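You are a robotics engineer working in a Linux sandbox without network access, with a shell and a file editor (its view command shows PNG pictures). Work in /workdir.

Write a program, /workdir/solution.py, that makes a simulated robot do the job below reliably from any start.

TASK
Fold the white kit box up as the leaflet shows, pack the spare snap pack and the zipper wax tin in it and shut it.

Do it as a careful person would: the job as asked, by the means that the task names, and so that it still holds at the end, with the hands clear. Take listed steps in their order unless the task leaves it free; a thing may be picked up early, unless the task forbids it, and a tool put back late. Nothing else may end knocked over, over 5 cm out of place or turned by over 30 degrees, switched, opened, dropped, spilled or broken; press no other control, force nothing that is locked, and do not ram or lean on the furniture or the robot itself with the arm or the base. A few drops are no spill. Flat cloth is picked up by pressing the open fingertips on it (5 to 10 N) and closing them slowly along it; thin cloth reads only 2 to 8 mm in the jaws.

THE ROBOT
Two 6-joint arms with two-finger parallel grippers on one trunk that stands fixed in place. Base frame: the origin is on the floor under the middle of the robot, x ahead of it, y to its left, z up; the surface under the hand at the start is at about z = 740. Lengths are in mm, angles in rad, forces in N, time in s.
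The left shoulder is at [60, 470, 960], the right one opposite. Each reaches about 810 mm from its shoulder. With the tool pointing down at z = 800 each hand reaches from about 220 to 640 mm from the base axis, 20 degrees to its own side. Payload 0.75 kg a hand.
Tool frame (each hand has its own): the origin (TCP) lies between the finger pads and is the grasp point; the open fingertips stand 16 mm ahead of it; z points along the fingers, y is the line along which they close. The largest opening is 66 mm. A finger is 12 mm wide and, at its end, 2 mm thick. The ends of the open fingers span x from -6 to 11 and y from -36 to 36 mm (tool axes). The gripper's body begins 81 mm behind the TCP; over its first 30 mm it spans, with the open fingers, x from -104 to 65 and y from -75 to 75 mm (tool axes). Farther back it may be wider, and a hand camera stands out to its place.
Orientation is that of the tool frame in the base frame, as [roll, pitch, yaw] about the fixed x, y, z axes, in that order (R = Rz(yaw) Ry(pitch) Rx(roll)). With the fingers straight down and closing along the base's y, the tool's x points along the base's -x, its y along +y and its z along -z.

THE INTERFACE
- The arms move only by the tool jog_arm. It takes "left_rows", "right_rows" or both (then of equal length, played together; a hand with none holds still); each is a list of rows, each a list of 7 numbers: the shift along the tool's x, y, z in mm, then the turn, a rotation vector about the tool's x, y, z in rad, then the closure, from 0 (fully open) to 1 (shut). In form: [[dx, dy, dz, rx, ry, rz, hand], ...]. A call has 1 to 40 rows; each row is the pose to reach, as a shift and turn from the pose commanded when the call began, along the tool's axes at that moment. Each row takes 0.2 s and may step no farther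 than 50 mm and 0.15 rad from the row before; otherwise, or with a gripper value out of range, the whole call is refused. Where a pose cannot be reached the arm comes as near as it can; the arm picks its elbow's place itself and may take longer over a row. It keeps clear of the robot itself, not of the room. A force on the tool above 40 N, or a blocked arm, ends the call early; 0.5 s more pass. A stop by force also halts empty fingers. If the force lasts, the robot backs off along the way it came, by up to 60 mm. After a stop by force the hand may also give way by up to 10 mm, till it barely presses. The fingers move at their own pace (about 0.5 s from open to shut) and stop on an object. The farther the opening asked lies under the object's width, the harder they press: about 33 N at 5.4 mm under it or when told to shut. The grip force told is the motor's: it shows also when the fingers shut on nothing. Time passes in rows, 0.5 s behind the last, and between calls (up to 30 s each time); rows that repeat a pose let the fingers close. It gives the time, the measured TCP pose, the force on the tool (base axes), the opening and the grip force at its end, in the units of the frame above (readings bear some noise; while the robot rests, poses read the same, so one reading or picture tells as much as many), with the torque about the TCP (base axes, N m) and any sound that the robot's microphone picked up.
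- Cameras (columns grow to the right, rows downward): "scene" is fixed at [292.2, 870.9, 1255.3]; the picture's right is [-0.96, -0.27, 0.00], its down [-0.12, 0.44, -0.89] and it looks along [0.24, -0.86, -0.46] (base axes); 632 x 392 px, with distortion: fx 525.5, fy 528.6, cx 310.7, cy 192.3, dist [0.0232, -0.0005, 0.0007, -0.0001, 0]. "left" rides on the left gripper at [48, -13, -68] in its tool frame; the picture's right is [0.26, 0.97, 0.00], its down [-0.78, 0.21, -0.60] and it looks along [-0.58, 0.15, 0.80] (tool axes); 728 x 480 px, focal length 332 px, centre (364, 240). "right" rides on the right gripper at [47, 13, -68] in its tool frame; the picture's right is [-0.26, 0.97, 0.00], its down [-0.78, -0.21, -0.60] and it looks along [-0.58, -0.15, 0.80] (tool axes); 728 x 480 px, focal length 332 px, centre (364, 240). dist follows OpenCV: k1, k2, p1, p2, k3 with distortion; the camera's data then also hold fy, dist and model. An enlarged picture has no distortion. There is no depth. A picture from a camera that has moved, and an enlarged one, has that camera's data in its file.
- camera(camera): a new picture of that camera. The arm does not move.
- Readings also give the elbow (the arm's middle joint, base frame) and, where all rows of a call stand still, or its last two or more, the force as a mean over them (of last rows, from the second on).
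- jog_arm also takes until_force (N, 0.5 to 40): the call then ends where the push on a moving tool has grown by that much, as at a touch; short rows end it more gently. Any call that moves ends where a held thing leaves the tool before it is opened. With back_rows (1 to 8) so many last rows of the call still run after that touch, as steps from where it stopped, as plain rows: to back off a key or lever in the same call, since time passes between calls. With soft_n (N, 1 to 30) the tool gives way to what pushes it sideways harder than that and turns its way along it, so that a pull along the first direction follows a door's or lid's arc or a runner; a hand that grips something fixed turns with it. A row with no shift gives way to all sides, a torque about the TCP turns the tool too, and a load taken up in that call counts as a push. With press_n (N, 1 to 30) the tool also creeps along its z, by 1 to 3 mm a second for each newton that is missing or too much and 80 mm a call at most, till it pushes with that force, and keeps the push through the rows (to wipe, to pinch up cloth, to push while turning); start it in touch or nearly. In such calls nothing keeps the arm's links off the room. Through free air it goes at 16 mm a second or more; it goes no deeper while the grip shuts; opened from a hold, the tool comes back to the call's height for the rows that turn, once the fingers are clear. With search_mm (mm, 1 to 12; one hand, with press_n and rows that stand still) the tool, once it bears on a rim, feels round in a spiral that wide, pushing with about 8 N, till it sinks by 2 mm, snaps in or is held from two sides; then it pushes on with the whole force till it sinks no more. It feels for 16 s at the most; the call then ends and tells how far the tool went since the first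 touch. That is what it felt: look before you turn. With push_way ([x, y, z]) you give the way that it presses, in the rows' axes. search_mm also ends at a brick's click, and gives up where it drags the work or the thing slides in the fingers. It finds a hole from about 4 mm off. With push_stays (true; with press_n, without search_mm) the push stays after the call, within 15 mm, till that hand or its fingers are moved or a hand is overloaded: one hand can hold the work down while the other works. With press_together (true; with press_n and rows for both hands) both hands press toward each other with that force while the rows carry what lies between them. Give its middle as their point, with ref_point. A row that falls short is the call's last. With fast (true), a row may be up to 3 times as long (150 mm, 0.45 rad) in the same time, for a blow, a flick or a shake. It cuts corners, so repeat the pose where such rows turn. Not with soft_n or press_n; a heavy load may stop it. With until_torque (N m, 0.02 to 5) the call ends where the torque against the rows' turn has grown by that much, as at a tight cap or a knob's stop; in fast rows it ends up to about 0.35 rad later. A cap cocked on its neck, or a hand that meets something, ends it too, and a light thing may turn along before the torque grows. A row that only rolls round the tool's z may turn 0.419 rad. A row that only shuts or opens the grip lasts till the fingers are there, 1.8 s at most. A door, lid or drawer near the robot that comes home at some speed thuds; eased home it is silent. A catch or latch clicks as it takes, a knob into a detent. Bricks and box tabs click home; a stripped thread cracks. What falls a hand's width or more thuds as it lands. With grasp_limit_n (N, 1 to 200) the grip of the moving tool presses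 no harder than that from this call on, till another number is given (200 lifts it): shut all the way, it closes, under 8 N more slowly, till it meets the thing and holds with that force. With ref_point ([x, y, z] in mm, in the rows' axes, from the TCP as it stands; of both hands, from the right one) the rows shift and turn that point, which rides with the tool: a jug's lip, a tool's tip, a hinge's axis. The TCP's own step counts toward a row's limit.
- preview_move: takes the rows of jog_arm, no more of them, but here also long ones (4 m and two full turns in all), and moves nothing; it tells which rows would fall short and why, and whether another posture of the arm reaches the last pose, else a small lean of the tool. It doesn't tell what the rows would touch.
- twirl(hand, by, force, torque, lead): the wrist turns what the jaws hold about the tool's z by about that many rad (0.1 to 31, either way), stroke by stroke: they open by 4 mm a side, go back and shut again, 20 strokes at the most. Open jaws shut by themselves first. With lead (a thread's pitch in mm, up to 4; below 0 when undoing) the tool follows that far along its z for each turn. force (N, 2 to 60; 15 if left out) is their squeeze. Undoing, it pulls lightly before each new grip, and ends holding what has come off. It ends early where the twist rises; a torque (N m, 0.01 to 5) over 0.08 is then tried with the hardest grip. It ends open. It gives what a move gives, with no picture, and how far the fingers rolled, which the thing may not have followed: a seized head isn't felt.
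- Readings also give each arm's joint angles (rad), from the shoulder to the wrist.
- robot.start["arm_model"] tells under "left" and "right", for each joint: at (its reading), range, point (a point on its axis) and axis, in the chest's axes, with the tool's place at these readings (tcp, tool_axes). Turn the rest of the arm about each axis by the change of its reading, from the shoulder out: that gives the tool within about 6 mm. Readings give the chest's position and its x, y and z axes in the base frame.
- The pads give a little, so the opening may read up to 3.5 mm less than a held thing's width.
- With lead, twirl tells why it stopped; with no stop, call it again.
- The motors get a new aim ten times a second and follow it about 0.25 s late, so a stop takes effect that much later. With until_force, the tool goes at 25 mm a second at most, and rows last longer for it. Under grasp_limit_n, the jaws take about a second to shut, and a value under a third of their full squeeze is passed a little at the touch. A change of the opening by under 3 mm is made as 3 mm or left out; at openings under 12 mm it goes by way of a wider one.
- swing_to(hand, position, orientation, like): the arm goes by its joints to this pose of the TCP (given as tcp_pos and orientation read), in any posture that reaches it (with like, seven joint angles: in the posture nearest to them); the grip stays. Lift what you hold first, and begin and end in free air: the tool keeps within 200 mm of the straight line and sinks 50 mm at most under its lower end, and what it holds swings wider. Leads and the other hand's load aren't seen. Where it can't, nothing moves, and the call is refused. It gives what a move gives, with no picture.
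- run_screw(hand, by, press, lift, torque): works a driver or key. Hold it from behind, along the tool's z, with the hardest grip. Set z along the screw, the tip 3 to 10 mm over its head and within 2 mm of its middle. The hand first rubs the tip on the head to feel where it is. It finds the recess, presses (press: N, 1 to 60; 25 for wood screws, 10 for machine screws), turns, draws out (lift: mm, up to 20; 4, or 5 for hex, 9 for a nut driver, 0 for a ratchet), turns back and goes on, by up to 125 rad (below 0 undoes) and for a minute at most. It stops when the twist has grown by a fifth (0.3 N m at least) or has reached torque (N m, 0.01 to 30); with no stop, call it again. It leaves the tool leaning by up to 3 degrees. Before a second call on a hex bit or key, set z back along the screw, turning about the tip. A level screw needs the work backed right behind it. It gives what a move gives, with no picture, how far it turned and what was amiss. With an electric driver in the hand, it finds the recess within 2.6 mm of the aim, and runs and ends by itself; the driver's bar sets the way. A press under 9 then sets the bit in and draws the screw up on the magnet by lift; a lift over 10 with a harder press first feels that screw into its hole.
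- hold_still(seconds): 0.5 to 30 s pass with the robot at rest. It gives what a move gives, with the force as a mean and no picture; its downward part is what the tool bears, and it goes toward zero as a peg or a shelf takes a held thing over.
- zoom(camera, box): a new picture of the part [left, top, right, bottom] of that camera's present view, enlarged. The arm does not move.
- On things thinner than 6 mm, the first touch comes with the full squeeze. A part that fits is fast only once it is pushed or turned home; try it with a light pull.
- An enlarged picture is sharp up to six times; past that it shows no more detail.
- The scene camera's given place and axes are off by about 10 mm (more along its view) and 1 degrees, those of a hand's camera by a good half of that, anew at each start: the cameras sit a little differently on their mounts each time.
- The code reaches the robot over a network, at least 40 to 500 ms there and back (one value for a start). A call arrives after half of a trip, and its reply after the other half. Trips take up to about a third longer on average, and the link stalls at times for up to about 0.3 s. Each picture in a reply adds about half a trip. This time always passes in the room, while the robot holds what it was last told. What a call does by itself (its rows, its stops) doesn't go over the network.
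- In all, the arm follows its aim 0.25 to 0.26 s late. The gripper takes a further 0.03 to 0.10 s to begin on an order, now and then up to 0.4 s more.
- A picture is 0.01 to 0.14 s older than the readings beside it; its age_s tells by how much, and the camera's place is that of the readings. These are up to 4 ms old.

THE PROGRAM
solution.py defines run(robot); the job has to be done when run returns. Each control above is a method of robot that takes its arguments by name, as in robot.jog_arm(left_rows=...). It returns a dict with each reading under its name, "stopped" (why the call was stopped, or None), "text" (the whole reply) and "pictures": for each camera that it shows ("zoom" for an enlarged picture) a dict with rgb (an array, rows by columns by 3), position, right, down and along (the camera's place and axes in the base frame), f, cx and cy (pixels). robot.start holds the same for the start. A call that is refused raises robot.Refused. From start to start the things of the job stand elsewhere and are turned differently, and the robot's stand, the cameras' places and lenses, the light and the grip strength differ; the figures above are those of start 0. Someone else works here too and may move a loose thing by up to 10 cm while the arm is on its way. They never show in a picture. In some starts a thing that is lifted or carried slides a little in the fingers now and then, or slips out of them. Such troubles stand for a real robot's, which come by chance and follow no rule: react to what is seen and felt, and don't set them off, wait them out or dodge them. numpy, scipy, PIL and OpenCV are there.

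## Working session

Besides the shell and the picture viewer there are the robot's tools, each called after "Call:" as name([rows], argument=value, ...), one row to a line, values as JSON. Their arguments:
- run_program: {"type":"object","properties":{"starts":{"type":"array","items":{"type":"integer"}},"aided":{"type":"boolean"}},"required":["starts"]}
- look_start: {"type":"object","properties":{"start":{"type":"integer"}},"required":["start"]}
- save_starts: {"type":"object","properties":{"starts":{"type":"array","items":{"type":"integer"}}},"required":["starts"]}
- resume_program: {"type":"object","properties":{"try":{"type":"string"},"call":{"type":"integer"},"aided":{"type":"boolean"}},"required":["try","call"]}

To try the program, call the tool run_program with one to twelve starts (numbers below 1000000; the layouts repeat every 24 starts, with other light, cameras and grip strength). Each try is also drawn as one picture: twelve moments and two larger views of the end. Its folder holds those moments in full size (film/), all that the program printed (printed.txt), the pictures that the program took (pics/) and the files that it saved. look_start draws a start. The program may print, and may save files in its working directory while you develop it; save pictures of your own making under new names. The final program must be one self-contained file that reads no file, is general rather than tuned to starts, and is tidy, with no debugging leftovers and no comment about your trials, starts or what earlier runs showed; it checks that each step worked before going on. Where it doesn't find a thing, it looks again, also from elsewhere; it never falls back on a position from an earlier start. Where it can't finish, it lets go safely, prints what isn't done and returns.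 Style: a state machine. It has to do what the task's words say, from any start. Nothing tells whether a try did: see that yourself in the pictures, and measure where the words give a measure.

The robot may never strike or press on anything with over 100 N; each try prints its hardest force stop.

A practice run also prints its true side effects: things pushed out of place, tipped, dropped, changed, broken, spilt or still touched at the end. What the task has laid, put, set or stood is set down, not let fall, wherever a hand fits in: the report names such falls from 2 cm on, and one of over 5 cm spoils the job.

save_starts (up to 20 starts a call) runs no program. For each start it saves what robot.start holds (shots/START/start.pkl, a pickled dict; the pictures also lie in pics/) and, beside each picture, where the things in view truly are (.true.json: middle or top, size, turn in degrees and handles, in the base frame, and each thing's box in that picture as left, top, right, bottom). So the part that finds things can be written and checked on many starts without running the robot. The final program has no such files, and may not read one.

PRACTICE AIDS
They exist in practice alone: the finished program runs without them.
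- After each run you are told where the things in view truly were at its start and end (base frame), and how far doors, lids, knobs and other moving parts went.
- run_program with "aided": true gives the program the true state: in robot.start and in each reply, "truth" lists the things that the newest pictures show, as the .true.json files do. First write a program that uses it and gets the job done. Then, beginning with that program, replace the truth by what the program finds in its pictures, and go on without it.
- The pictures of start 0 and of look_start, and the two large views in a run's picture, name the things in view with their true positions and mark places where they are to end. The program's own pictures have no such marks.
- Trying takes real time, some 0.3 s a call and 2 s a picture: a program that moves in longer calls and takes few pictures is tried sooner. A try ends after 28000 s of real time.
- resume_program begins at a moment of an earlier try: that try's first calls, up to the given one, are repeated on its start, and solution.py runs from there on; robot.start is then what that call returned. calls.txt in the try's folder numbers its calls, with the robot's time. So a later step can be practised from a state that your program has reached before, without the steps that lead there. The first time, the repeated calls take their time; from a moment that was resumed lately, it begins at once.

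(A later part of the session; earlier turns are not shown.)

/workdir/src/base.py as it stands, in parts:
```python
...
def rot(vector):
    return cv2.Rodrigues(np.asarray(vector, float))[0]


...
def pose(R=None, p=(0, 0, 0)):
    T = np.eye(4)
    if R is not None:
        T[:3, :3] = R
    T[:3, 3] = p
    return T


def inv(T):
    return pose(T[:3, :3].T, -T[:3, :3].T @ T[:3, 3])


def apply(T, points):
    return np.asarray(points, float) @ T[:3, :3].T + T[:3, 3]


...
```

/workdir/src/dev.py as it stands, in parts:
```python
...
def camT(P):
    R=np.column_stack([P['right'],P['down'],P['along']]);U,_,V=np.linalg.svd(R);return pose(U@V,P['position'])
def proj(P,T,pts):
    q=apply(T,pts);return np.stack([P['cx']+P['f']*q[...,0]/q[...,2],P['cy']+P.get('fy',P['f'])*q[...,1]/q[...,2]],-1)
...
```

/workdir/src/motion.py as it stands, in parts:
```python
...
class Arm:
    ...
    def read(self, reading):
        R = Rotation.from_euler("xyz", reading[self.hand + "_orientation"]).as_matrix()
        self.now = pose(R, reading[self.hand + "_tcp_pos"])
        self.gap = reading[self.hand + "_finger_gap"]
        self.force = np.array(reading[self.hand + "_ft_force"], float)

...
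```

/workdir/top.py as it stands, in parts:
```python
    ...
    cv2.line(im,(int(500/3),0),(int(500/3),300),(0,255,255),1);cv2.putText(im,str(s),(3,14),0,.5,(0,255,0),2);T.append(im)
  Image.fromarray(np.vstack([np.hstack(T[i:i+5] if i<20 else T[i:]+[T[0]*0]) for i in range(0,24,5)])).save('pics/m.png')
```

Call:
run_program(starts=[20,3,7], aided=true)

```text
start 20: the program ran to its end; ended at 268 s after 107 calls; force stops 0; side effects: none; picture: runs/027_start20/film.png
truly, at the start (base frame, mm): white kit box middle [463.0, 6.0, 741.0], turned 1.0 degrees; spare snap pack middle [494.0, -266.0, 749.0], turned 61.0 degrees; white kit box inside top [463.0, 8.0, 743.0], turned 1.0 degrees; zipper wax tin middle [401.0, -258.0, 749.0], turned 152.0 degrees; white kit box left back ear middle [347.0, 97.0, 741.0], turned to 0.0 degrees (shut 90.0, open 0.0); white kit box left side middle [349.0, 4.0, 741.0], turned to 0.0 degrees (shut 90.0, open 0.0); white kit box left lid wing middle [357.0, 190.0, 741.0], turned to 0.0 degrees (shut 90.0, open 0.0); white kit box back wall middle [461.0, 100.0, 741.0], turned to -0.0 degrees (shut 90.0, open 0.0); white kit box lid middle [460.0, 189.0, 741.0], turned to 0.0 degrees (shut 90.0, open 0.0); white kit box left front ear middle [351.0, -89.0, 741.0], turned to -0.0 degrees (shut 90.0, open 0.0); white kit box inner wall middle [466.0, -150.0, 741.0], turned to -0.0 degrees (shut 90.0, open 0.0); white kit box front wall middle [465.0, -88.0, 741.0], turned to -0.0 degrees (shut 90.0, open 0.0); white kit box lid flap middle [458.0, 274.0, 741.0], turned to 0.0 degrees (shut 90.0, open 0.0); white kit box wall top middle [465.0, -119.0, 741.0], turned to -0.0 degrees (shut 90.0,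 open 0.0); white kit box right back ear middle [575.0, 100.0, 741.0], turned to 0.0 degrees (shut 90.0, open 0.0); white kit box right lid wing middle [562.0, 194.0, 741.0], turned to 0.0 degrees (shut 90.0, open 0.0)
truly, at the end (base frame, mm): white kit box middle [463.0, 6.0, 741.0], turned 1.0 degrees; spare snap pack middle [494.0, -266.0, 749.0], turned 61.0 degrees; white kit box inside top [463.0, 8.0, 743.0], turned 1.0 degrees; zipper wax tin middle [401.0, -258.0, 749.0], turned 152.0 degrees; white kit box lid flap middle [458.0, 274.0, 741.0], turned to 0.0 degrees (shut 90.0, open 0.0); white kit box left lid wing middle [357.0, 190.0, 741.0], turned to 0.0 degrees (shut 90.0, open 0.0); white kit box lid middle [460.0, 189.0, 741.0], turned to 0.0 degrees (shut 90.0, open 0.0); white kit box inner wall middle [466.0, -150.0, 741.0], turned to -0.0 degrees (shut 90.0, open 0.0); white kit box left back ear middle [347.0, 97.0, 741.0], turned to 0.0 degrees (shut 90.0, open 0.0); white kit box left front ear middle [351.0, -89.0, 741.0], turned to -0.0 degrees (shut 90.0, open 0.0); white kit box wall top middle [465.0, -119.0, 741.0], turned to -0.0 degrees (shut 90.0, open 0.0); white kit box back wall middle [461.0, 100.0, 741.0], turned to -0.0 degrees (shut 90.0, open 0.0); white kit box right lid wing middle [562.0, 194.0, 741.0], turned to 0.0 degrees (shut 90.0, open 0.0); white kit box front wall middle [465.0, -88.0, 741.0], turned to -0.0 degrees (shut 90.0, open 0.0); white kit box left side middle [349.0, 4.0, 741.0], turned to 0.0 degrees (shut 90.0, open 0.0); white kit box right back ear middle [575.0, 100.0, 741.0], turned to 0.0 degrees (shut 90.0, open 0.0)
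truly, parts that move: white kit box left back ear turns from 90 (shut) to 0 (open) degrees: 0 at the start, 0 to 0 on the way, 0 at the end; white kit box left side turns from 90 (shut) to 0 (open) degrees: 0 at the start, 0 to 0 on the way, 0 at the end; white kit box left lid wing turns from 90 (shut) to 0 (open) degrees: 0 at the start, 0 to 0 on the way, 0 at the end; white kit box back wall turns from 90 (shut) to 0 (open) degrees: -0 at the start, -0 to -0 on the way, -0 at the end; white kit box lid turns from 90 (shut) to 0 (open) degrees: 0 at the start, 0 to 0 on the way, 0 at the end; white kit box left front ear turns from 90 (shut) to 0 (open) degrees: -0 at the start, -0 to -0 on the way, -0 at the end; white kit box inner wall turns from 90 (shut) to 0 (open) degrees: -0 at the start, -0 to -0 on the way, -0 at the end; white kit box front wall turns from 90 (shut) to 0 (open) degrees: -0 at the start, -0 to -0 on the way, -0 at the end

start 3: the program ran to its end; ended at 271 s after 107 calls; force stops 0; side effects: none; picture: runs/027_start3/film.png
truly, at the start (base frame, mm): white kit box middle [427.0, 3.0, 741.0], turned -2.0 degrees; spare snap pack middle [462.0, -292.0, 749.0], turned 83.0 degrees; white kit box inside top [427.0, 5.0, 743.0], turned -2.0 degrees; zipper wax tin middle [380.0, -239.0, 749.0], turned -59.0 degrees; white kit box inner wall middle [422.0, -153.0, 741.0], turned to -0.0 degrees (shut 90.0, open 0.0); white kit box wall top middle [423.0, -122.0, 741.0], turned to -0.0 degrees (shut 90.0, open 0.0); white kit box left side middle [313.0, 7.0, 741.0], turned to 0.0 degrees (shut 90.0, open 0.0); white kit box front wall middle [424.0, -91.0, 741.0], turned to -0.0 degrees (shut 90.0, open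 0.0); white kit box left back ear middle [316.0, 99.0, 741.0], turned to 0.0 degrees (shut 90.0, open 0.0); white kit box left front ear middle [310.0, -86.0, 741.0], turned to -0.0 degrees (shut 90.0, open 0.0); white kit box right front ear middle [538.0, -93.0, 741.0], turned to -0.0 degrees (shut 90.0, open 0.0); white kit box back wall middle [430.0, 97.0, 741.0], turned to -0.0 degrees (shut 90.0, open 0.0); white kit box left lid wing middle [331.0, 192.0, 741.0], turned to 0.0 degrees (shut 90.0, open 0.0); white kit box lid middle [433.0, 186.0, 741.0], turned to 0.0 degrees (shut 90.0, open 0.0); white kit box right side middle [541.0, -1.0, 741.0], turned to 0.0 degrees (shut 90.0, open 0.0); white kit box right back ear middle [544.0, 92.0, 741.0], turned to 0.0 degrees (shut 90.0, open 0.0)
truly, at the end (base frame, mm): white kit box middle [427.0, 3.0, 741.0], turned -2.0 degrees; spare snap pack middle [462.0, -292.0, 749.0], turned 83.0 degrees; white kit box inside top [427.0, 5.0, 743.0], turned -2.0 degrees; zipper wax tin middle [380.0, -239.0, 749.0], turned -59.0 degrees; white kit box lid flap middle [436.0, 270.0, 741.0], turned to 0.0 degrees (shut 90.0, open 0.0); white kit box left lid wing middle [331.0, 192.0, 741.0], turned to 0.0 degrees (shut 90.0, open 0.0); white kit box lid middle [433.0, 186.0, 741.0], turned to 0.0 degrees (shut 90.0, open 0.0); white kit box inner wall middle [422.0, -153.0, 741.0], turned to -0.0 degrees (shut 90.0, open 0.0); white kit box wall top middle [423.0, -122.0, 741.0], turned to -0.0 degrees (shut 90.0, open 0.0); white kit box left back ear middle [316.0, 99.0, 741.0], turned to 0.0 degrees (shut 90.0, open 0.0); white kit box left front ear middle [310.0, -86.0, 741.0], turned to -0.0 degrees (shut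 90.0, open 0.0); white kit box front wall middle [424.0, -91.0, 741.0], turned to -0.0 degrees (shut 90.0, open 0.0); white kit box right lid wing middle [536.0, 186.0, 741.0], turned to 0.0 degrees (shut 90.0, open 0.0); white kit box back wall middle [430.0, 97.0, 741.0], turned to -0.0 degrees (shut 90.0, open 0.0); white kit box right front ear middle [538.0, -93.0, 741.0], turned to -0.0 degrees (shut 90.0, open 0.0); white kit box right back ear middle [544.0, 92.0, 741.0], turned to 0.0 degrees (shut 90.0, open 0.0)
truly, parts that move: white kit box inner wall turns from 90 (shut) to 0 (open) degrees: -0 at the start, -0 to -0 on the way, -0 at the end; white kit box wall top turns from 90 (shut) to 0 (open) degrees: -0 at the start, -0 to -0 on the way, -0 at the end; white kit box left side turns from 90 (shut) to 0 (open) degrees: 0 at the start, 0 to 0 on the way, 0 at the end; white kit box front wall turns from 90 (shut) to 0 (open) degrees: -0 at the start, -0 to -0 on the way, -0 at the end; white kit box left back ear turns from 90 (shut) to 0 (open) degrees: 0 at the start, 0 to 0 on the way, 0 at the end; white kit box left front ear turns from 90 (shut) to 0 (open) degrees: -0 at the start, -0 to -0 on the way, -0 at the end; white kit box right front ear turns from 90 (shut) to 0 (open) degrees: -0 at the start, -0 to -0 on the way, -0 at the end; white kit box back wall turns from 90 (shut) to 0 (open) degrees: -0 at the start, -0 to -0 on the way, -0 at the end

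start 7: the program ran to its end; ended at 282 s after 107 calls; force stops 0; side effects: none; picture: runs/027_start7/film.png
truly, at the start (base frame, mm): white kit box middle [447.0, -22.0, 741.0], turned 21.0 degrees; spare snap pack middle [451.0, -282.0, 749.0], turned -133.0 degrees; white kit box inside top [447.0, -20.0, 743.0], turned 21.0 degrees; zipper wax tin middle [341.0, -242.0, 749.0], turned 56.0 degrees; white kit box back wall middle [414.0, 66.0, 741.0], turned to -0.0 degrees (shut 90.0, open 0.0); white kit box left back ear middle [308.0, 24.0, 741.0], turned to 0.0 degrees (shut 90.0, open 0.0); white kit box left lid wing middle [286.0, 116.0, 741.0], turned to 0.0 degrees (shut 90.0, open 0.0); white kit box lid middle [382.0, 150.0, 741.0], turned to 0.0 degrees (shut 90.0, open 0.0); white kit box left side middle [340.0, -62.0, 741.0], turned to 0.0 degrees (shut 90.0, open 0.0); white kit box lid flap middle [353.0, 228.0, 741.0], turned to 0.0 degrees (shut 90.0, open 0.0); white kit box right lid wing middle [477.0, 188.0, 741.0], turned to 0.0 degrees (shut 90.0, open 0.0); white kit box right back ear middle [521.0, 105.0, 741.0], turned to 0.0 degrees (shut 90.0, open 0.0); white kit box right side middle [554.0, 18.0, 741.0], turned to 0.0 degrees (shut 90.0, open 0.0); white kit box left front ear middle [373.0, -149.0, 741.0], turned to -0.0 degrees (shut 90.0, open 0.0); white kit box front wall middle [480.0, -110.0, 741.0], turned to -0.0 degrees (shut 90.0, open 0.0); white kit box inner wall middle [502.0, -168.0, 741.0], turned to -0.0 degrees (shut 90.0, open 0.0)
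truly, at the end (base frame, mm): white kit box middle [447.0, -22.0, 741.0], turned 21.0 degrees; spare snap pack middle [451.0, -282.0, 749.0], turned -133.0 degrees; white kit box inside top [447.0, -20.0, 743.0], turned 21.0 degrees; zipper wax tin middle [341.0, -242.0, 749.0], turned 56.0 degrees; white kit box lid flap middle [353.0, 228.0, 741.0], turned to 0.0 degrees (shut 90.0, open 0.0); white kit box left front ear middle [373.0, -149.0, 741.0], turned to -0.0 degrees (shut 90.0, open 0.0); white kit box lid middle [382.0, 150.0, 741.0], turned to 0.0 degrees (shut 90.0, open 0.0); white kit box right lid wing middle [477.0, 188.0, 741.0], turned to 0.0 degrees (shut 90.0, open 0.0); white kit box left lid wing middle [286.0, 116.0, 741.0], turned to 0.0 degrees (shut 90.0, open 0.0); white kit box inner wall middle [502.0, -168.0, 741.0], turned to -0.0 degrees (shut 90.0, open 0.0); white kit box wall top middle [491.0, -139.0, 741.0], turned to -0.0 degrees (shut 90.0, open 0.0); white kit box front wall middle [480.0, -110.0, 741.0], turned to -0.0 degrees (shut 90.0, open 0.0); white kit box left side middle [340.0, -62.0, 741.0], turned to 0.0 degrees (shut 90.0, open 0.0); white kit box back wall middle [414.0, 66.0, 741.0], turned to -0.0 degrees (shut 90.0, open 0.0); white kit box right back ear middle [521.0, 105.0, 741.0], turned to 0.0 degrees (shut 90.0, open 0.0); white kit box left back ear middle [308.0, 24.0, 741.0], turned to 0.0 degrees (shut 90.0, open 0.0)
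truly, parts that move: white kit box back wall turns from 90 (shut) to 0 (open) degrees: -0 at the start, -0 to -0 on the way, -0 at the end; white kit box left back ear turns from 90 (shut) to 0 (open) degrees: 0 at the start, 0 to 0 on the way, 0 at the end; white kit box left lid wing turns from 90 (shut) to 0 (open) degrees: 0 at the start, 0 to 0 on the way, 0 at the end; white kit box lid turns from 90 (shut) to 0 (open) degrees: 0 at the start, 0 to 0 on the way, 0 at the end; white kit box left side turns from 90 (shut) to 0 (open) degrees: 0 at the start, 0 to 0 on the way, 0 at the end; white kit box lid flap turns from 90 (shut) to 0 (open) degrees: 0 at the start, 0 to 0 on the way, 0 at the end; white kit box right lid wing turns from 90 (shut) to 0 (open) degrees: 0 at the start, 0 to 0 on the way, 0 at the end; white kit box right back ear turns from 90 (shut) to 0 (open) degrees: 0 at the start, 0 to 0 on the way, 0 at the end
```

```bash
cd /workdir; python - <<'E'
import sys; sys.path.insert(0,'src')
from dev import *
V=pickle.load(open('runs/027_start20/views.pkl','rb'))
h,T,w,P,g=V['views'][3];print({k:v for k,v in P.items() if k!='rgb'});print(inv(T)@camT(P))
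ims=[V['views'][i][3]['rgb'] for i in (0,1,2,3,27,28,29,30,31)]
Image.fromarray(np.vstack([np.hstack(ims[i:i+3]) for i in (0,3,6)])).resize((1456,960)).save('pics/m.png')
# precise pivots from all truths
import json,glob
acc={}
for s in range(24):
    th=json.load(open(glob.glob(f'shots/{s}/pics/*scene*.true.json')[0]))['things'];d={t['name'].replace('white kit box ',''):t for t in th}
    if 'lid' not in d or 'inner wall' not in d: continue
    c=np.array(d['white kit box']['centre'][:2]);v=np.array(d['lid']['centre'][:2])-d['inner wall']['centre'][:2];v/=np.linalg.norm(v);u=np.array([v[1],-v[0]])
    for n,t in d.items():
        for k in('centre','pivot'):
            if k in t and 'pivot' in t: q=np.array(t[k][:2])-c;acc.setdefault((n.replace('left ','').replace('right ',''),k),[]).append([abs(q@u),q@v])
np.set_printoptions(precision=2)
for k,a in acc.items(): print(k,np.mean(a,0),np.std(a,0),len(a))
E
```

```text
{'position': array([412. , 108.7, 907. ]), 'right': array([ 0.8, -0.1,  0.6]), 'down': array([-0.5, -0.6,  0.6]), 'along': array([ 0.3, -0.8, -0.6]), 'f': 331.6, 'cx': 364.0, 'cy': 240.0, 'age_s': 0.038}
[[  0.3  -0.8  -0.6  47.2]
 [  1.    0.2   0.2 -13.1]
 [  0.   -0.6   0.8 -67.1]
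 [  0.    0.    0.    1. ]]
('side', 'centre') [114.14  -0.07] [0.41 0.43] 32
('side', 'pivot') [86.43  0.05] [0.42 0.36] 32
('back ear', 'centre') [113.97  92.66] [0.42 0.36] 36
('back ear', 'pivot') [114.67  63.25] [0.35 0.35] 36
('front ear', 'centre') [114.1  -92.61] [0.39 0.35] 29
('front ear', 'pivot') [114.73 -63.15] [0.47 0.34] 29
('back wall', 'centre') [ 0.33 94.21] [0.24 0.45] 18
('back wall', 'pivot') [ 0.23 66.67] [0.2  0.37] 18
('front wall', 'centre') [  0.3  -94.25] [0.24 0.34] 18
('front wall', 'pivot') [  0.3  -66.65] [0.28 0.33] 18
('wall top', 'centre') [   0.36 -125.2 ] [0.24 0.35] 17
('wall top', 'pivot') [   0.37 -121.66] [0.34 0.31] 17
('lid wing', 'centre') [102.5  186.06] [0.41 0.39] 22
('lid wing', 'pivot') [ 82.03 183.42] [0.33 0.35] 22
('inner wall', 'centre') [   0.36 -155.66] [0.2 0.3] 18
('inner wall', 'pivot') [   0.46 -128.34] [0.3  0.28] 18
('lid', 'centre') [  0.36 183.32] [0.2  0.31] 18
('lid', 'pivot') [  0.25 121.6 ] [0.24 0.37] 18
('lid flap', 'centre') [  0.48 267.64] [0.23 0.4 ] 8
('lid flap', 'pivot') [  0.38 244.89] [0.31 0.29] 8
```

View /workdir/pics/m.png

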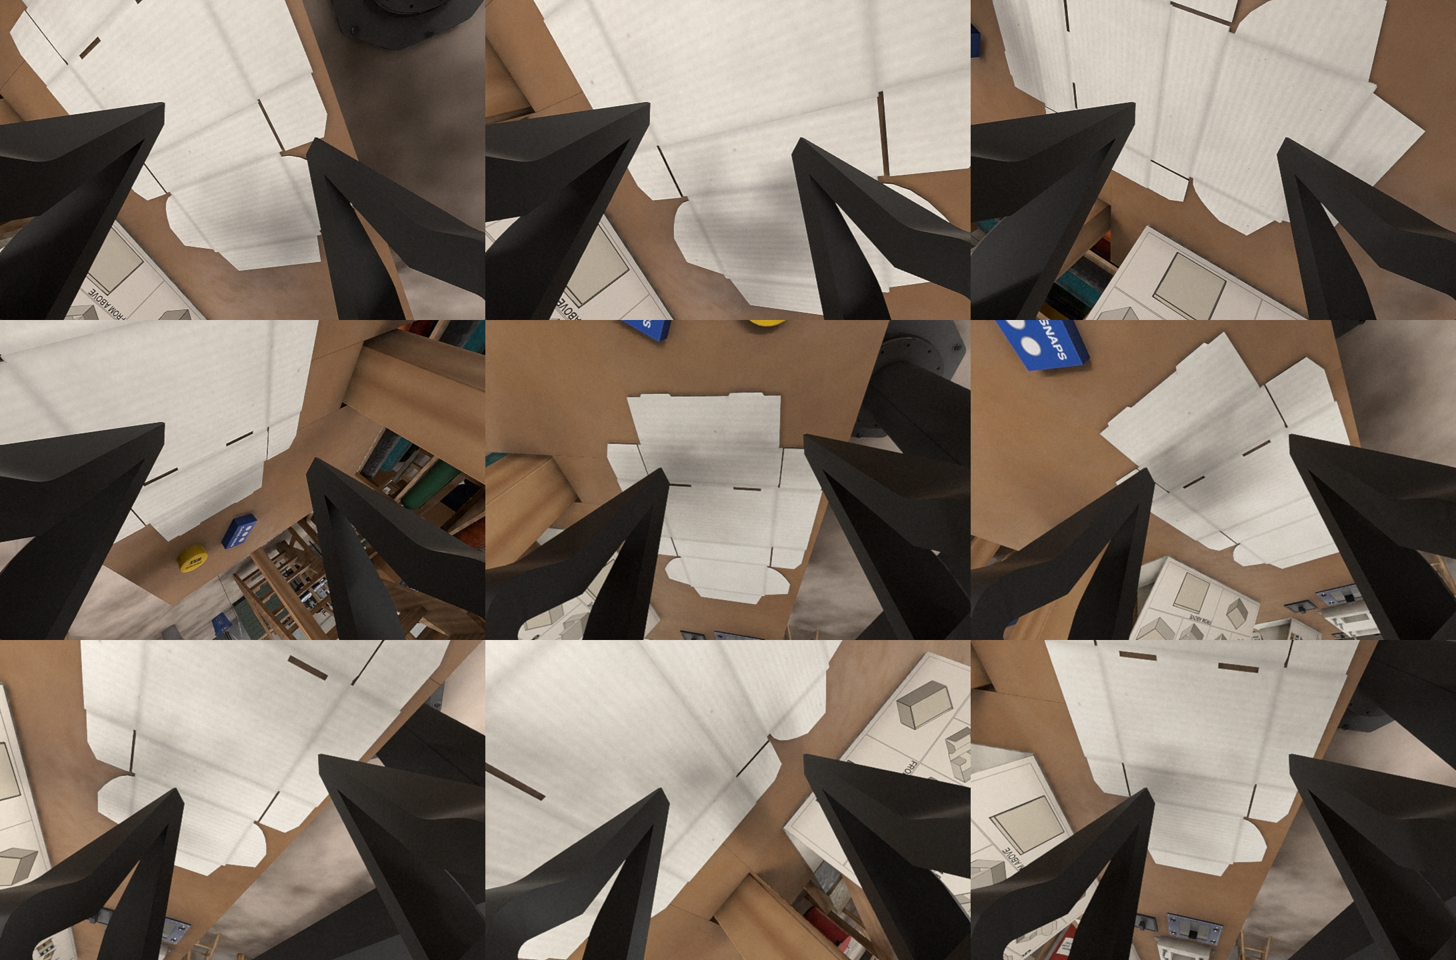

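```bash
cd /workdir; cat > src/card.py <<'E'
from base import *
# ---8<---
# ---------------------------------------------------------------- the box

TABLE = 740.0
HALF_CARD = 1.4


def mirrored(half):
    """Closes an outline given for u >= 0, from the front to the back."""
    return list(half) + [(-u, v) for u, v in reversed(half)]


def blank_panels():
    """The flat blank as name: (parent, point on the crease, axis of the fold, outline).

    u runs across the blank, v from the front wall toward the lid, both from the middle of the floor.
    """
    panels = {
        "floor": (None, None, None, mirrored([(86.5, -66.65), (86.5, 66.65)])),
        "front": ("floor", (0, -66.65), (-1, 0), mirrored([(87.5, -121.65), (87.5, -66.65)])),
        "top": ("front", (0, -121.65), (-1, 0), mirrored([(87.5, -128.35), (87.5, -121.65)])),
        "inner": ("top", (0, -128.35), (-1, 0), mirrored([(79.5, -181.5), (82, -128.35)])),
        "back": ("floor", (0, 66.65), (1, 0), mirrored([(85.5, 66.65), (85.5, 121.65)])),
        "lid": ("back", (0, 121.65), (1, 0), mirrored([(82, 121.65), (82, 244.9)])),
        "flap": ("lid", (0, 244.9), (1, 0), mirrored([(77, 244.9), (66, 290.5)])),
    }
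    ear = [(89, 63.2), (140, 63.2), (140, 103.5), (130, 121.5), (89, 121.5)]
    wing = [(82, 127), (100, 137), (116, 155), (130, 181), (130, 220), (82, 237)]
    for s in (-1, 1):
        def side(points, w=1):
            return [(s * u, w * v) for u, v in points][::s * w]
        panels["side", s] = ("floor", (s * 86.5, 0), (0, -s),
                             side([(86.5, -63.2), (141.5, -63.2), (141.5, 63.2), (86.5, 63.2)]))
        for w in (-1, 1):
            panels["ear", s, w] = (("side", s), (s * 114, w * 63.2), (w, 0), side(ear, w))
        panels["wing", s] = ("lid", (s * 82, 0), (0, -s), side(wing))
    return panels
E
cat > fit0.py <<'E'
import sys; sys.path.insert(0,'src')
from dev import *
from card import *
from scipy.ndimage import map_coordinates
PAN=blank_panels()
def inside(poly,p,m=0):
    a=np.array(poly,float);d=np.roll(a,-1,0)-a;n=np.c_[d[:,1],-d[:,0]];n/=np.linalg.norm(n,axis=1)[:,None]
    return (((p[:,None]-a)*n).sum(-1)<m).all(1)
S=[]
for k,(_,_,_,poly) in PAN.items():
    a=np.array(poly,float)
    for i in range(len(a)):
        p,q=a[i],a[(i+1)%len(a)];L=np.linalg.norm(q-p);t=(q-p)/L;n=np.array([t[1],-t[0]])
        for s in np.arange(2,L-1.9,3):
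            x=p+t*s
            if not any(inside(P[3],(x+n*4.5)[None])[0] or inside(P[3],(x+n*.5)[None])[0] for kk,P in PAN.items() if kk!=k): S.append([*x,*t,*n])
S=np.array(S);PT=np.c_[S[:,:2],np.full(len(S),2.8)];TN=np.c_[S[:,2:4],np.zeros(len(S))];NN=np.c_[S[:,4:],np.zeros(len(S))]
def prep(P):
    rgb=P['rgb'].astype('f4');I=np.log(cv2.GaussianBlur(rgb[...,2],(0,0),.8)+12)
    white=np.percentile(rgb[...,2],85);dark=(cv2.blur(rgb,(3,3)).max(-1)<.36*white).astype('u1')
    dark=cv2.dilate(cv2.morphologyEx(dark,cv2.MORPH_OPEN,np.ones((9,9))),np.ones((9,9)))
    return cv2.GaussianBlur(rgb[...,2],(0,0),.8)/white,dark
def fit(P,C,ranges=(50,40,30,20,14,10,6,4,3,3)):
    I,dark=prep(P);H,W=I.shape
    for R in ranges:
        T=inv(C);uv=proj(P,T,PT);d=proj(P,T,PT+NN*.1)-uv;tt=proj(P,T,PT+TN*.1)-uv;n=np.c_[tt[:,1],-tt[:,0]];n/=np.linalg.norm(n,axis=1)[:,None];n*=np.sign((n*d).sum(1))[:,None]
        q=apply(T,PT);ok=(q[:,2]>30)&(uv>3).all(1)&(uv<[W-4,H-4]).all(1)
        s=np.arange(-R-2,R+2.1,.5);xy=uv[:,None]+n[:,None]*s[:,None];c=[xy[...,1],xy[...,0]]
        pr=map_coordinates(I,c,order=1,mode='nearest');dk=map_coordinates(dark,c,order=0,cval=1)
        g=(pr[:,:-4]-pr[:,4:])*(dk[:,2:-2]==0);s=s[2:-2]
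        j=np.clip(np.argmax(g*np.exp(-.5*(s/R/.8)**2),1),1,len(s)-2);r=np.arange(len(j))
        for _ in range(2): j=np.clip(j+np.argmax(np.stack([g[r,j-1],g[r,j],g[r,j+1]]),0)-1,1,len(s)-2)
        a,b_,c_=g[r,j-1],g[r,j],g[r,j+1];off=s[j]+.5*np.clip(.5*(a-c_)/np.minimum(a-2*b_+c_,-1e-6),-1,1);ok&=(b_>.13)&(a>0)&(c_>0)
        G=np.c_[n,-(n*q[:,:2]).sum(1)/q[:,2]]*P['f']/q[:,2:];J=np.c_[G,np.cross(q,G)][ok];e=off[ok];x=np.zeros(6)
        for _ in range(8):
            w=1/(1+((e-J@x)/(R/5))**2)**2;A=J.T@(J*w[:,None])/(R/3)**2+np.diag([1e-2]*3+[300]*3);x=np.linalg.solve(A,J.T@(w*e)/(R/3)**2)
        C=C@inv(pose(rot(x[3:]),x[:3]))
    return C,ok,off,A,np.abs((n*d).sum(1))*10
def boxT(tr):
    c=np.array(tr['white kit box']['centre'][:2]);v=np.array(tr['lid']['centre'][:2])-tr['inner wall']['centre'][:2]
    return pose(rot(Z*(math.atan2(v[1],v[0])-math.pi/2)),[*c,740])
if __name__=='__main__':
    out=[];acc=0;cnt=0
    us=np.arange(-150,150,.25);vs=np.arange(-195,300,.25);G=np.stack([*np.meshgrid(us,vs),np.full((len(vs),len(us)),2.8)],-1)
    for st in (20,3,7):
        V=pickle.load(open(f'runs/027_start{st}/views.pkl','rb'));B=boxT(V['truth'])
        for h,T,w,P,g in V['views']:
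            C0=inv(B)@camT(P);C,ok,off,A,sc=fit(P,C0);good=(ok&(np.abs(off)<1.5)).sum()
            sd=np.sqrt(np.diag(np.linalg.inv(A)));out.append(dict(st=st,h=h,T=T,way=w,C=B@C,C0=camT(P),A=A,good=good,n=ok.sum()))
            if good>.7*ok.sum() and good>110 and sd[:3].max()<1:
                uv=proj(P,inv(C),G).astype('f4');I,dark=prep(P);m=cv2.remap(1-dark,uv[...,0],uv[...,1],cv2.INTER_NEAREST)/np.maximum(apply(inv(C),G)[...,2],50)**4
                acc=acc+cv2.remap(P['rgb'].astype('f4'),uv[...,0],uv[...,1],cv2.INTER_LINEAR)*m[...,None];cnt=cnt+m
        print([(int(o['good']),int(o['n'])) for o in out if o['st']==st])
    pickle.dump(out,open('fits.pkl','wb'));im=acc/(cnt[...,None]+1e-30);np.save('mean.npy',im.astype('u1'))
    Image.fromarray(np.ascontiguousarray(im.astype('u1').transpose(1,0,2))).resize((1485,900)).save('pics/m.png')
E
time python fit0.py
```

```text
[(222, 249), (157, 189), (196, 229), (142, 164), (172, 211), (164, 208), (244, 281), (147, 173), (144, 179), (93, 110), (111, 145), (118, 148), (220, 244), (227, 280), (139, 181), (195, 212), (167, 186), (221, 255), (121, 129), (166, 203), (151, 184), (135, 154), (138, 174), (138, 173), (234, 266), (243, 279), (178, 183), (326, 404), (263, 324), (233, 261), (149, 168), (246, 261), (267, 308), (161, 174), (296, 339), (157, 195), (149, 167), (70, 90), (138, 155), (101, 103), (212, 237), (224, 240), (113, 128), (302, 361), (279, 306), (230, 265), (154, 177), (146, 164), (277, 317), (128, 144), (202, 227), (158, 180)]
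[(76, 104), (87, 99), (125, 152), (169, 192), (131, 162), (148, 188), (203, 222), (130, 157), (110, 118), (96, 100), (194, 212), (164, 191), (115, 162), (169, 202), (152, 156), (203, 248), (89, 91), (170, 204), (124, 129), (105, 118), (140, 160), (233, 240), (255, 282), (113, 144), (238, 286), (228, 241), (187, 202), (184, 184), (293, 295), (240, 246), (256, 266), (156, 162), (147, 166), (305, 323), (134, 147), (136, 149), (74, 76), (339, 354), (285, 306), (197, 238), (210, 222), (88, 89), (308, 331), (283, 305), (160, 191), (94, 135), (126, 144), (229, 247), (177, 204), (180, 194), (142, 162), (197, 233)]
[(98, 114), (92, 92), (138, 165), (127, 148), (179, 187), (129, 143), (178, 223), (135, 149), (89, 89), (126, 146), (127, 159), (190, 214), (127, 140), (149, 183), (205, 217), (177, 183), (201, 241), (98, 100), (175, 235), (114, 131), (126, 164), (138, 175), (149, 180), (229, 262), (266, 303), (123, 144), (302, 400), (258, 304), (211, 228), (298, 301), (242, 261), (227, 252), (160, 175), (248, 279), (161, 184), (78, 116), (137, 150), (108, 117), (163, 188), (124, 138), (251, 280), (249, 288), (173, 204), (138, 170), (118, 156), (241, 264), (110, 157), (103, 125), (155, 189), (174, 216), (139, 143), (209, 240)]
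real	0m23.187s
user	0m21.101s
sys	0m2.485s
```

View /workdir/pics/m.png

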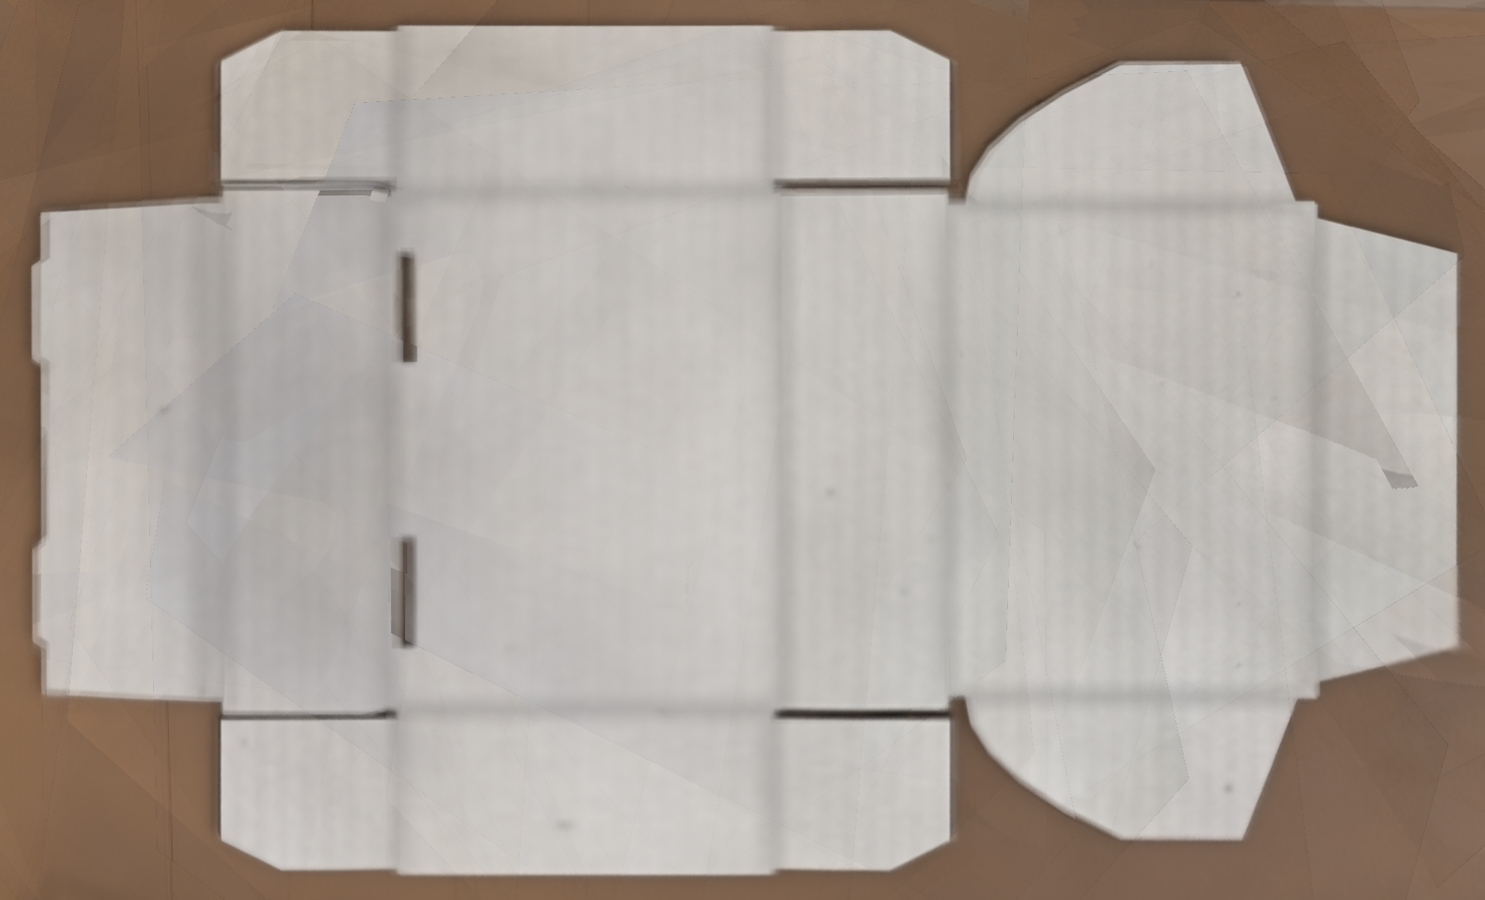

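```bash
cd /workdir; python - <<'E'
s=open('src/card.py').read()
s=s.replace("wing = [(82, 127), (100, 137), (116, 155), (130, 181), (130, 220), (82, 237)]","wing = [(82 + 47.3 * k / 5, 126.5 + 52.5 * (k / 5) ** 2) for k in range(6)] + [(129.3, 219.2), (82, 237.4)]")
s=s.replace("mirrored([(87.5, -128.35), (87.5, -121.65)])","mirrored([(83, -128.35), (83, -121.65)])").replace("mirrored([(79.5, -181.5), (82, -128.35)])","mirrored([(80.3, -180.5), (83, -128.35)])")
s=s.replace("(140, 103.5), (130, 121.5)","(140, 102), (130, 121.5)").replace("(66, 290.5)","(65.7, 290.7)")
open('src/card.py','w').write(s)
E
cat > fit1.py <<'E'
from fit0 import *
import fit0
# edge id per sample
ids=[];names=[]
for k,(_,_,_,poly) in PAN.items():
    a=np.array(poly,float)
    for i in range(len(a)):
        p,q=a[i],a[(i+1)%len(a)];L=np.linalg.norm(q-p);t=(q-p)/L;n=np.array([t[1],-t[0]]);d=S[:,:2]-p
        m=(np.abs(d@n)<.01)&(d@t>0)&(d@t<L)&(S[:,4:]@n>.99)
        if m.any(): names.append((k,p,q,m,(d@t)/L))
E=[];acc=0;cnt=0
us=np.arange(-150,150,.25);vs=np.arange(-195,0,.25);G=np.stack([*np.meshgrid(us,vs),np.full((len(vs),len(us)),2.8)],-1)
for st in (20,3,7):
    V=pickle.load(open(f'runs/027_start{st}/views.pkl','rb'));B=boxT(V['truth'])
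    for h,T,w,P,g in V['views']:
        C,ok,off,A,sc=fit(P,inv(B)@camT(P));sd=np.sqrt(np.diag(np.linalg.inv(A)))
        if sd[:3].max()<.6:
            E.append(np.where(ok,off/sc,np.nan))
            uv=proj(P,inv(C),G).astype('f4');I,dark=prep(P);m=cv2.remap(1-dark,uv[...,0],uv[...,1],cv2.INTER_NEAREST)/np.maximum(apply(inv(C),G)[...,2],50)**2
            acc=acc+cv2.remap(P['rgb'].astype('f4'),uv[...,0],uv[...,1],cv2.INTER_LINEAR)*m[...,None];cnt=cnt+m
E=np.nanmedian(E,0);np.set_printoptions(precision=2)
for k,p,q,m,t in names:
    if p[0]+q[0]>=0 or 1:
        ok=m&np.isfinite(E);c=np.polyfit(t[ok],E[ok],1) if ok.sum()>2 else [0,np.nanmean(E[m])];print(k,p,q,f'{c[1]:.2f} {c[0]+c[1]:.2f}')
Image.fromarray((acc/(cnt[...,None]+1e-30)).astype('u1')).save('pics/m.png')
E
python fit1.py 2>&1 | grep -v Warn
```

```text
front [ -87.5  -121.65] [  87.5  -121.65] -0.00 -0.00
top [  83.   -128.35] [  83.   -121.65] 0.19 0.19
top [ -83.   -121.65] [ -83.   -128.35] 1.07 1.07
inner [  80.3 -180.5] [  83.   -128.35] 0.08 0.21
inner [ -83.   -128.35] [ -80.3 -180.5] 0.81 -0.22
inner [ -80.3 -180.5] [  80.3 -180.5] 0.69 1.21
back [ 85.5  121.65] [-85.5  121.65] -0.43 -0.43
lid [ 82.   121.65] [ 82.  244.9] 0.16 0.67
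lid [ 82.  244.9] [-82.  244.9] -0.45 -1.01
lid [-82.  244.9] [-82.   121.65] 0.79 0.79
flap [ 77.  244.9] [ 65.7 290.7] 0.09 0.16
flap [ 65.7 290.7] [-65.7 290.7] -0.07 0.05
flap [-65.7 290.7] [-77.  244.9] -0.34 0.20
('side', -1) [-86.5  63.2] [-141.5   63.2] -0.25 -0.25
('side', -1) [-141.5   63.2] [-141.5  -63.2] -0.01 0.07
('side', -1) [-141.5  -63.2] [-86.5 -63.2] 0.27 0.27
('ear', -1, -1) [-140.   -63.2] [-140. -102.] -0.26 -0.00
('ear', -1, -1) [-140. -102.] [-130.  -121.5] -0.12 0.09
('ear', -1, -1) [-130.  -121.5] [ -89.  -121.5] 0.08 0.56
('ear', -1, 1) [-89.  121.5] [-130.   121.5] 0.57 0.61
('ear', -1, 1) [-130.   121.5] [-140.  102.] 0.11 -0.22
('ear', -1, 1) [-140.  102.] [-140.    63.2] -0.27 -0.39
('wing', -1) [-82.  237.4] [-129.3  219.2] -0.17 -0.24
('wing', -1) [-129.3  219.2] [-129.3  179. ] -0.22 -0.29
('wing', -1) [-129.3  179. ] [-119.84  160.1 ] -0.01 0.05
('wing', -1) [-119.84  160.1 ] [-110.38  145.4 ] 0.06 0.03
('wing', -1) [-110.38  145.4 ] [-100.92  134.9 ] 0.07 -0.02
('wing', -1) [-100.92  134.9 ] [-91.46 128.6 ] 0.01 -0.09
('wing', -1) [-91.46 128.6 ] [-82.  126.5] 0.00 0.00
('side', 1) [ 86.5 -63.2] [141.5 -63.2] 0.13 0.13
('side', 1) [141.5 -63.2] [141.5  63.2] -0.12 0.06
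('side', 1) [141.5  63.2] [86.5 63.2] -0.59 -0.59
('ear', 1, -1) [  89.  -121.5] [ 130.  -121.5] 1.06 1.18
('ear', 1, -1) [ 130.  -121.5] [ 140. -102.] -0.04 -0.24
('ear', 1, -1) [ 140. -102.] [140.  -63.2] -0.38 -0.75
('ear', 1, 1) [140.   63.2] [140. 102.] -0.63 -0.07
('ear', 1, 1) [140. 102.] [130.  121.5] -0.14 0.27
('ear', 1, 1) [130.  121.5] [ 89.  121.5] 0.70 1.25
('wing', 1) [ 82.  126.5] [ 91.46 128.6 ] -0.32 -0.32
('wing', 1) [ 91.46 128.6 ] [100.92 134.9 ] -0.18 0.01
('wing', 1) [100.92 134.9 ] [110.38 145.4 ] -0.12 -0.01
('wing', 1) [110.38 145.4 ] [119.84 160.1 ] -0.12 0.22
('wing', 1) [119.84 160.1 ] [129.3 179. ] 0.08 0.18
('wing', 1) [129.3 179. ] [129.3 219.2] -0.11 -0.10
('wing', 1) [129.3 219.2] [ 82.  237.4] -0.01 0.01
```

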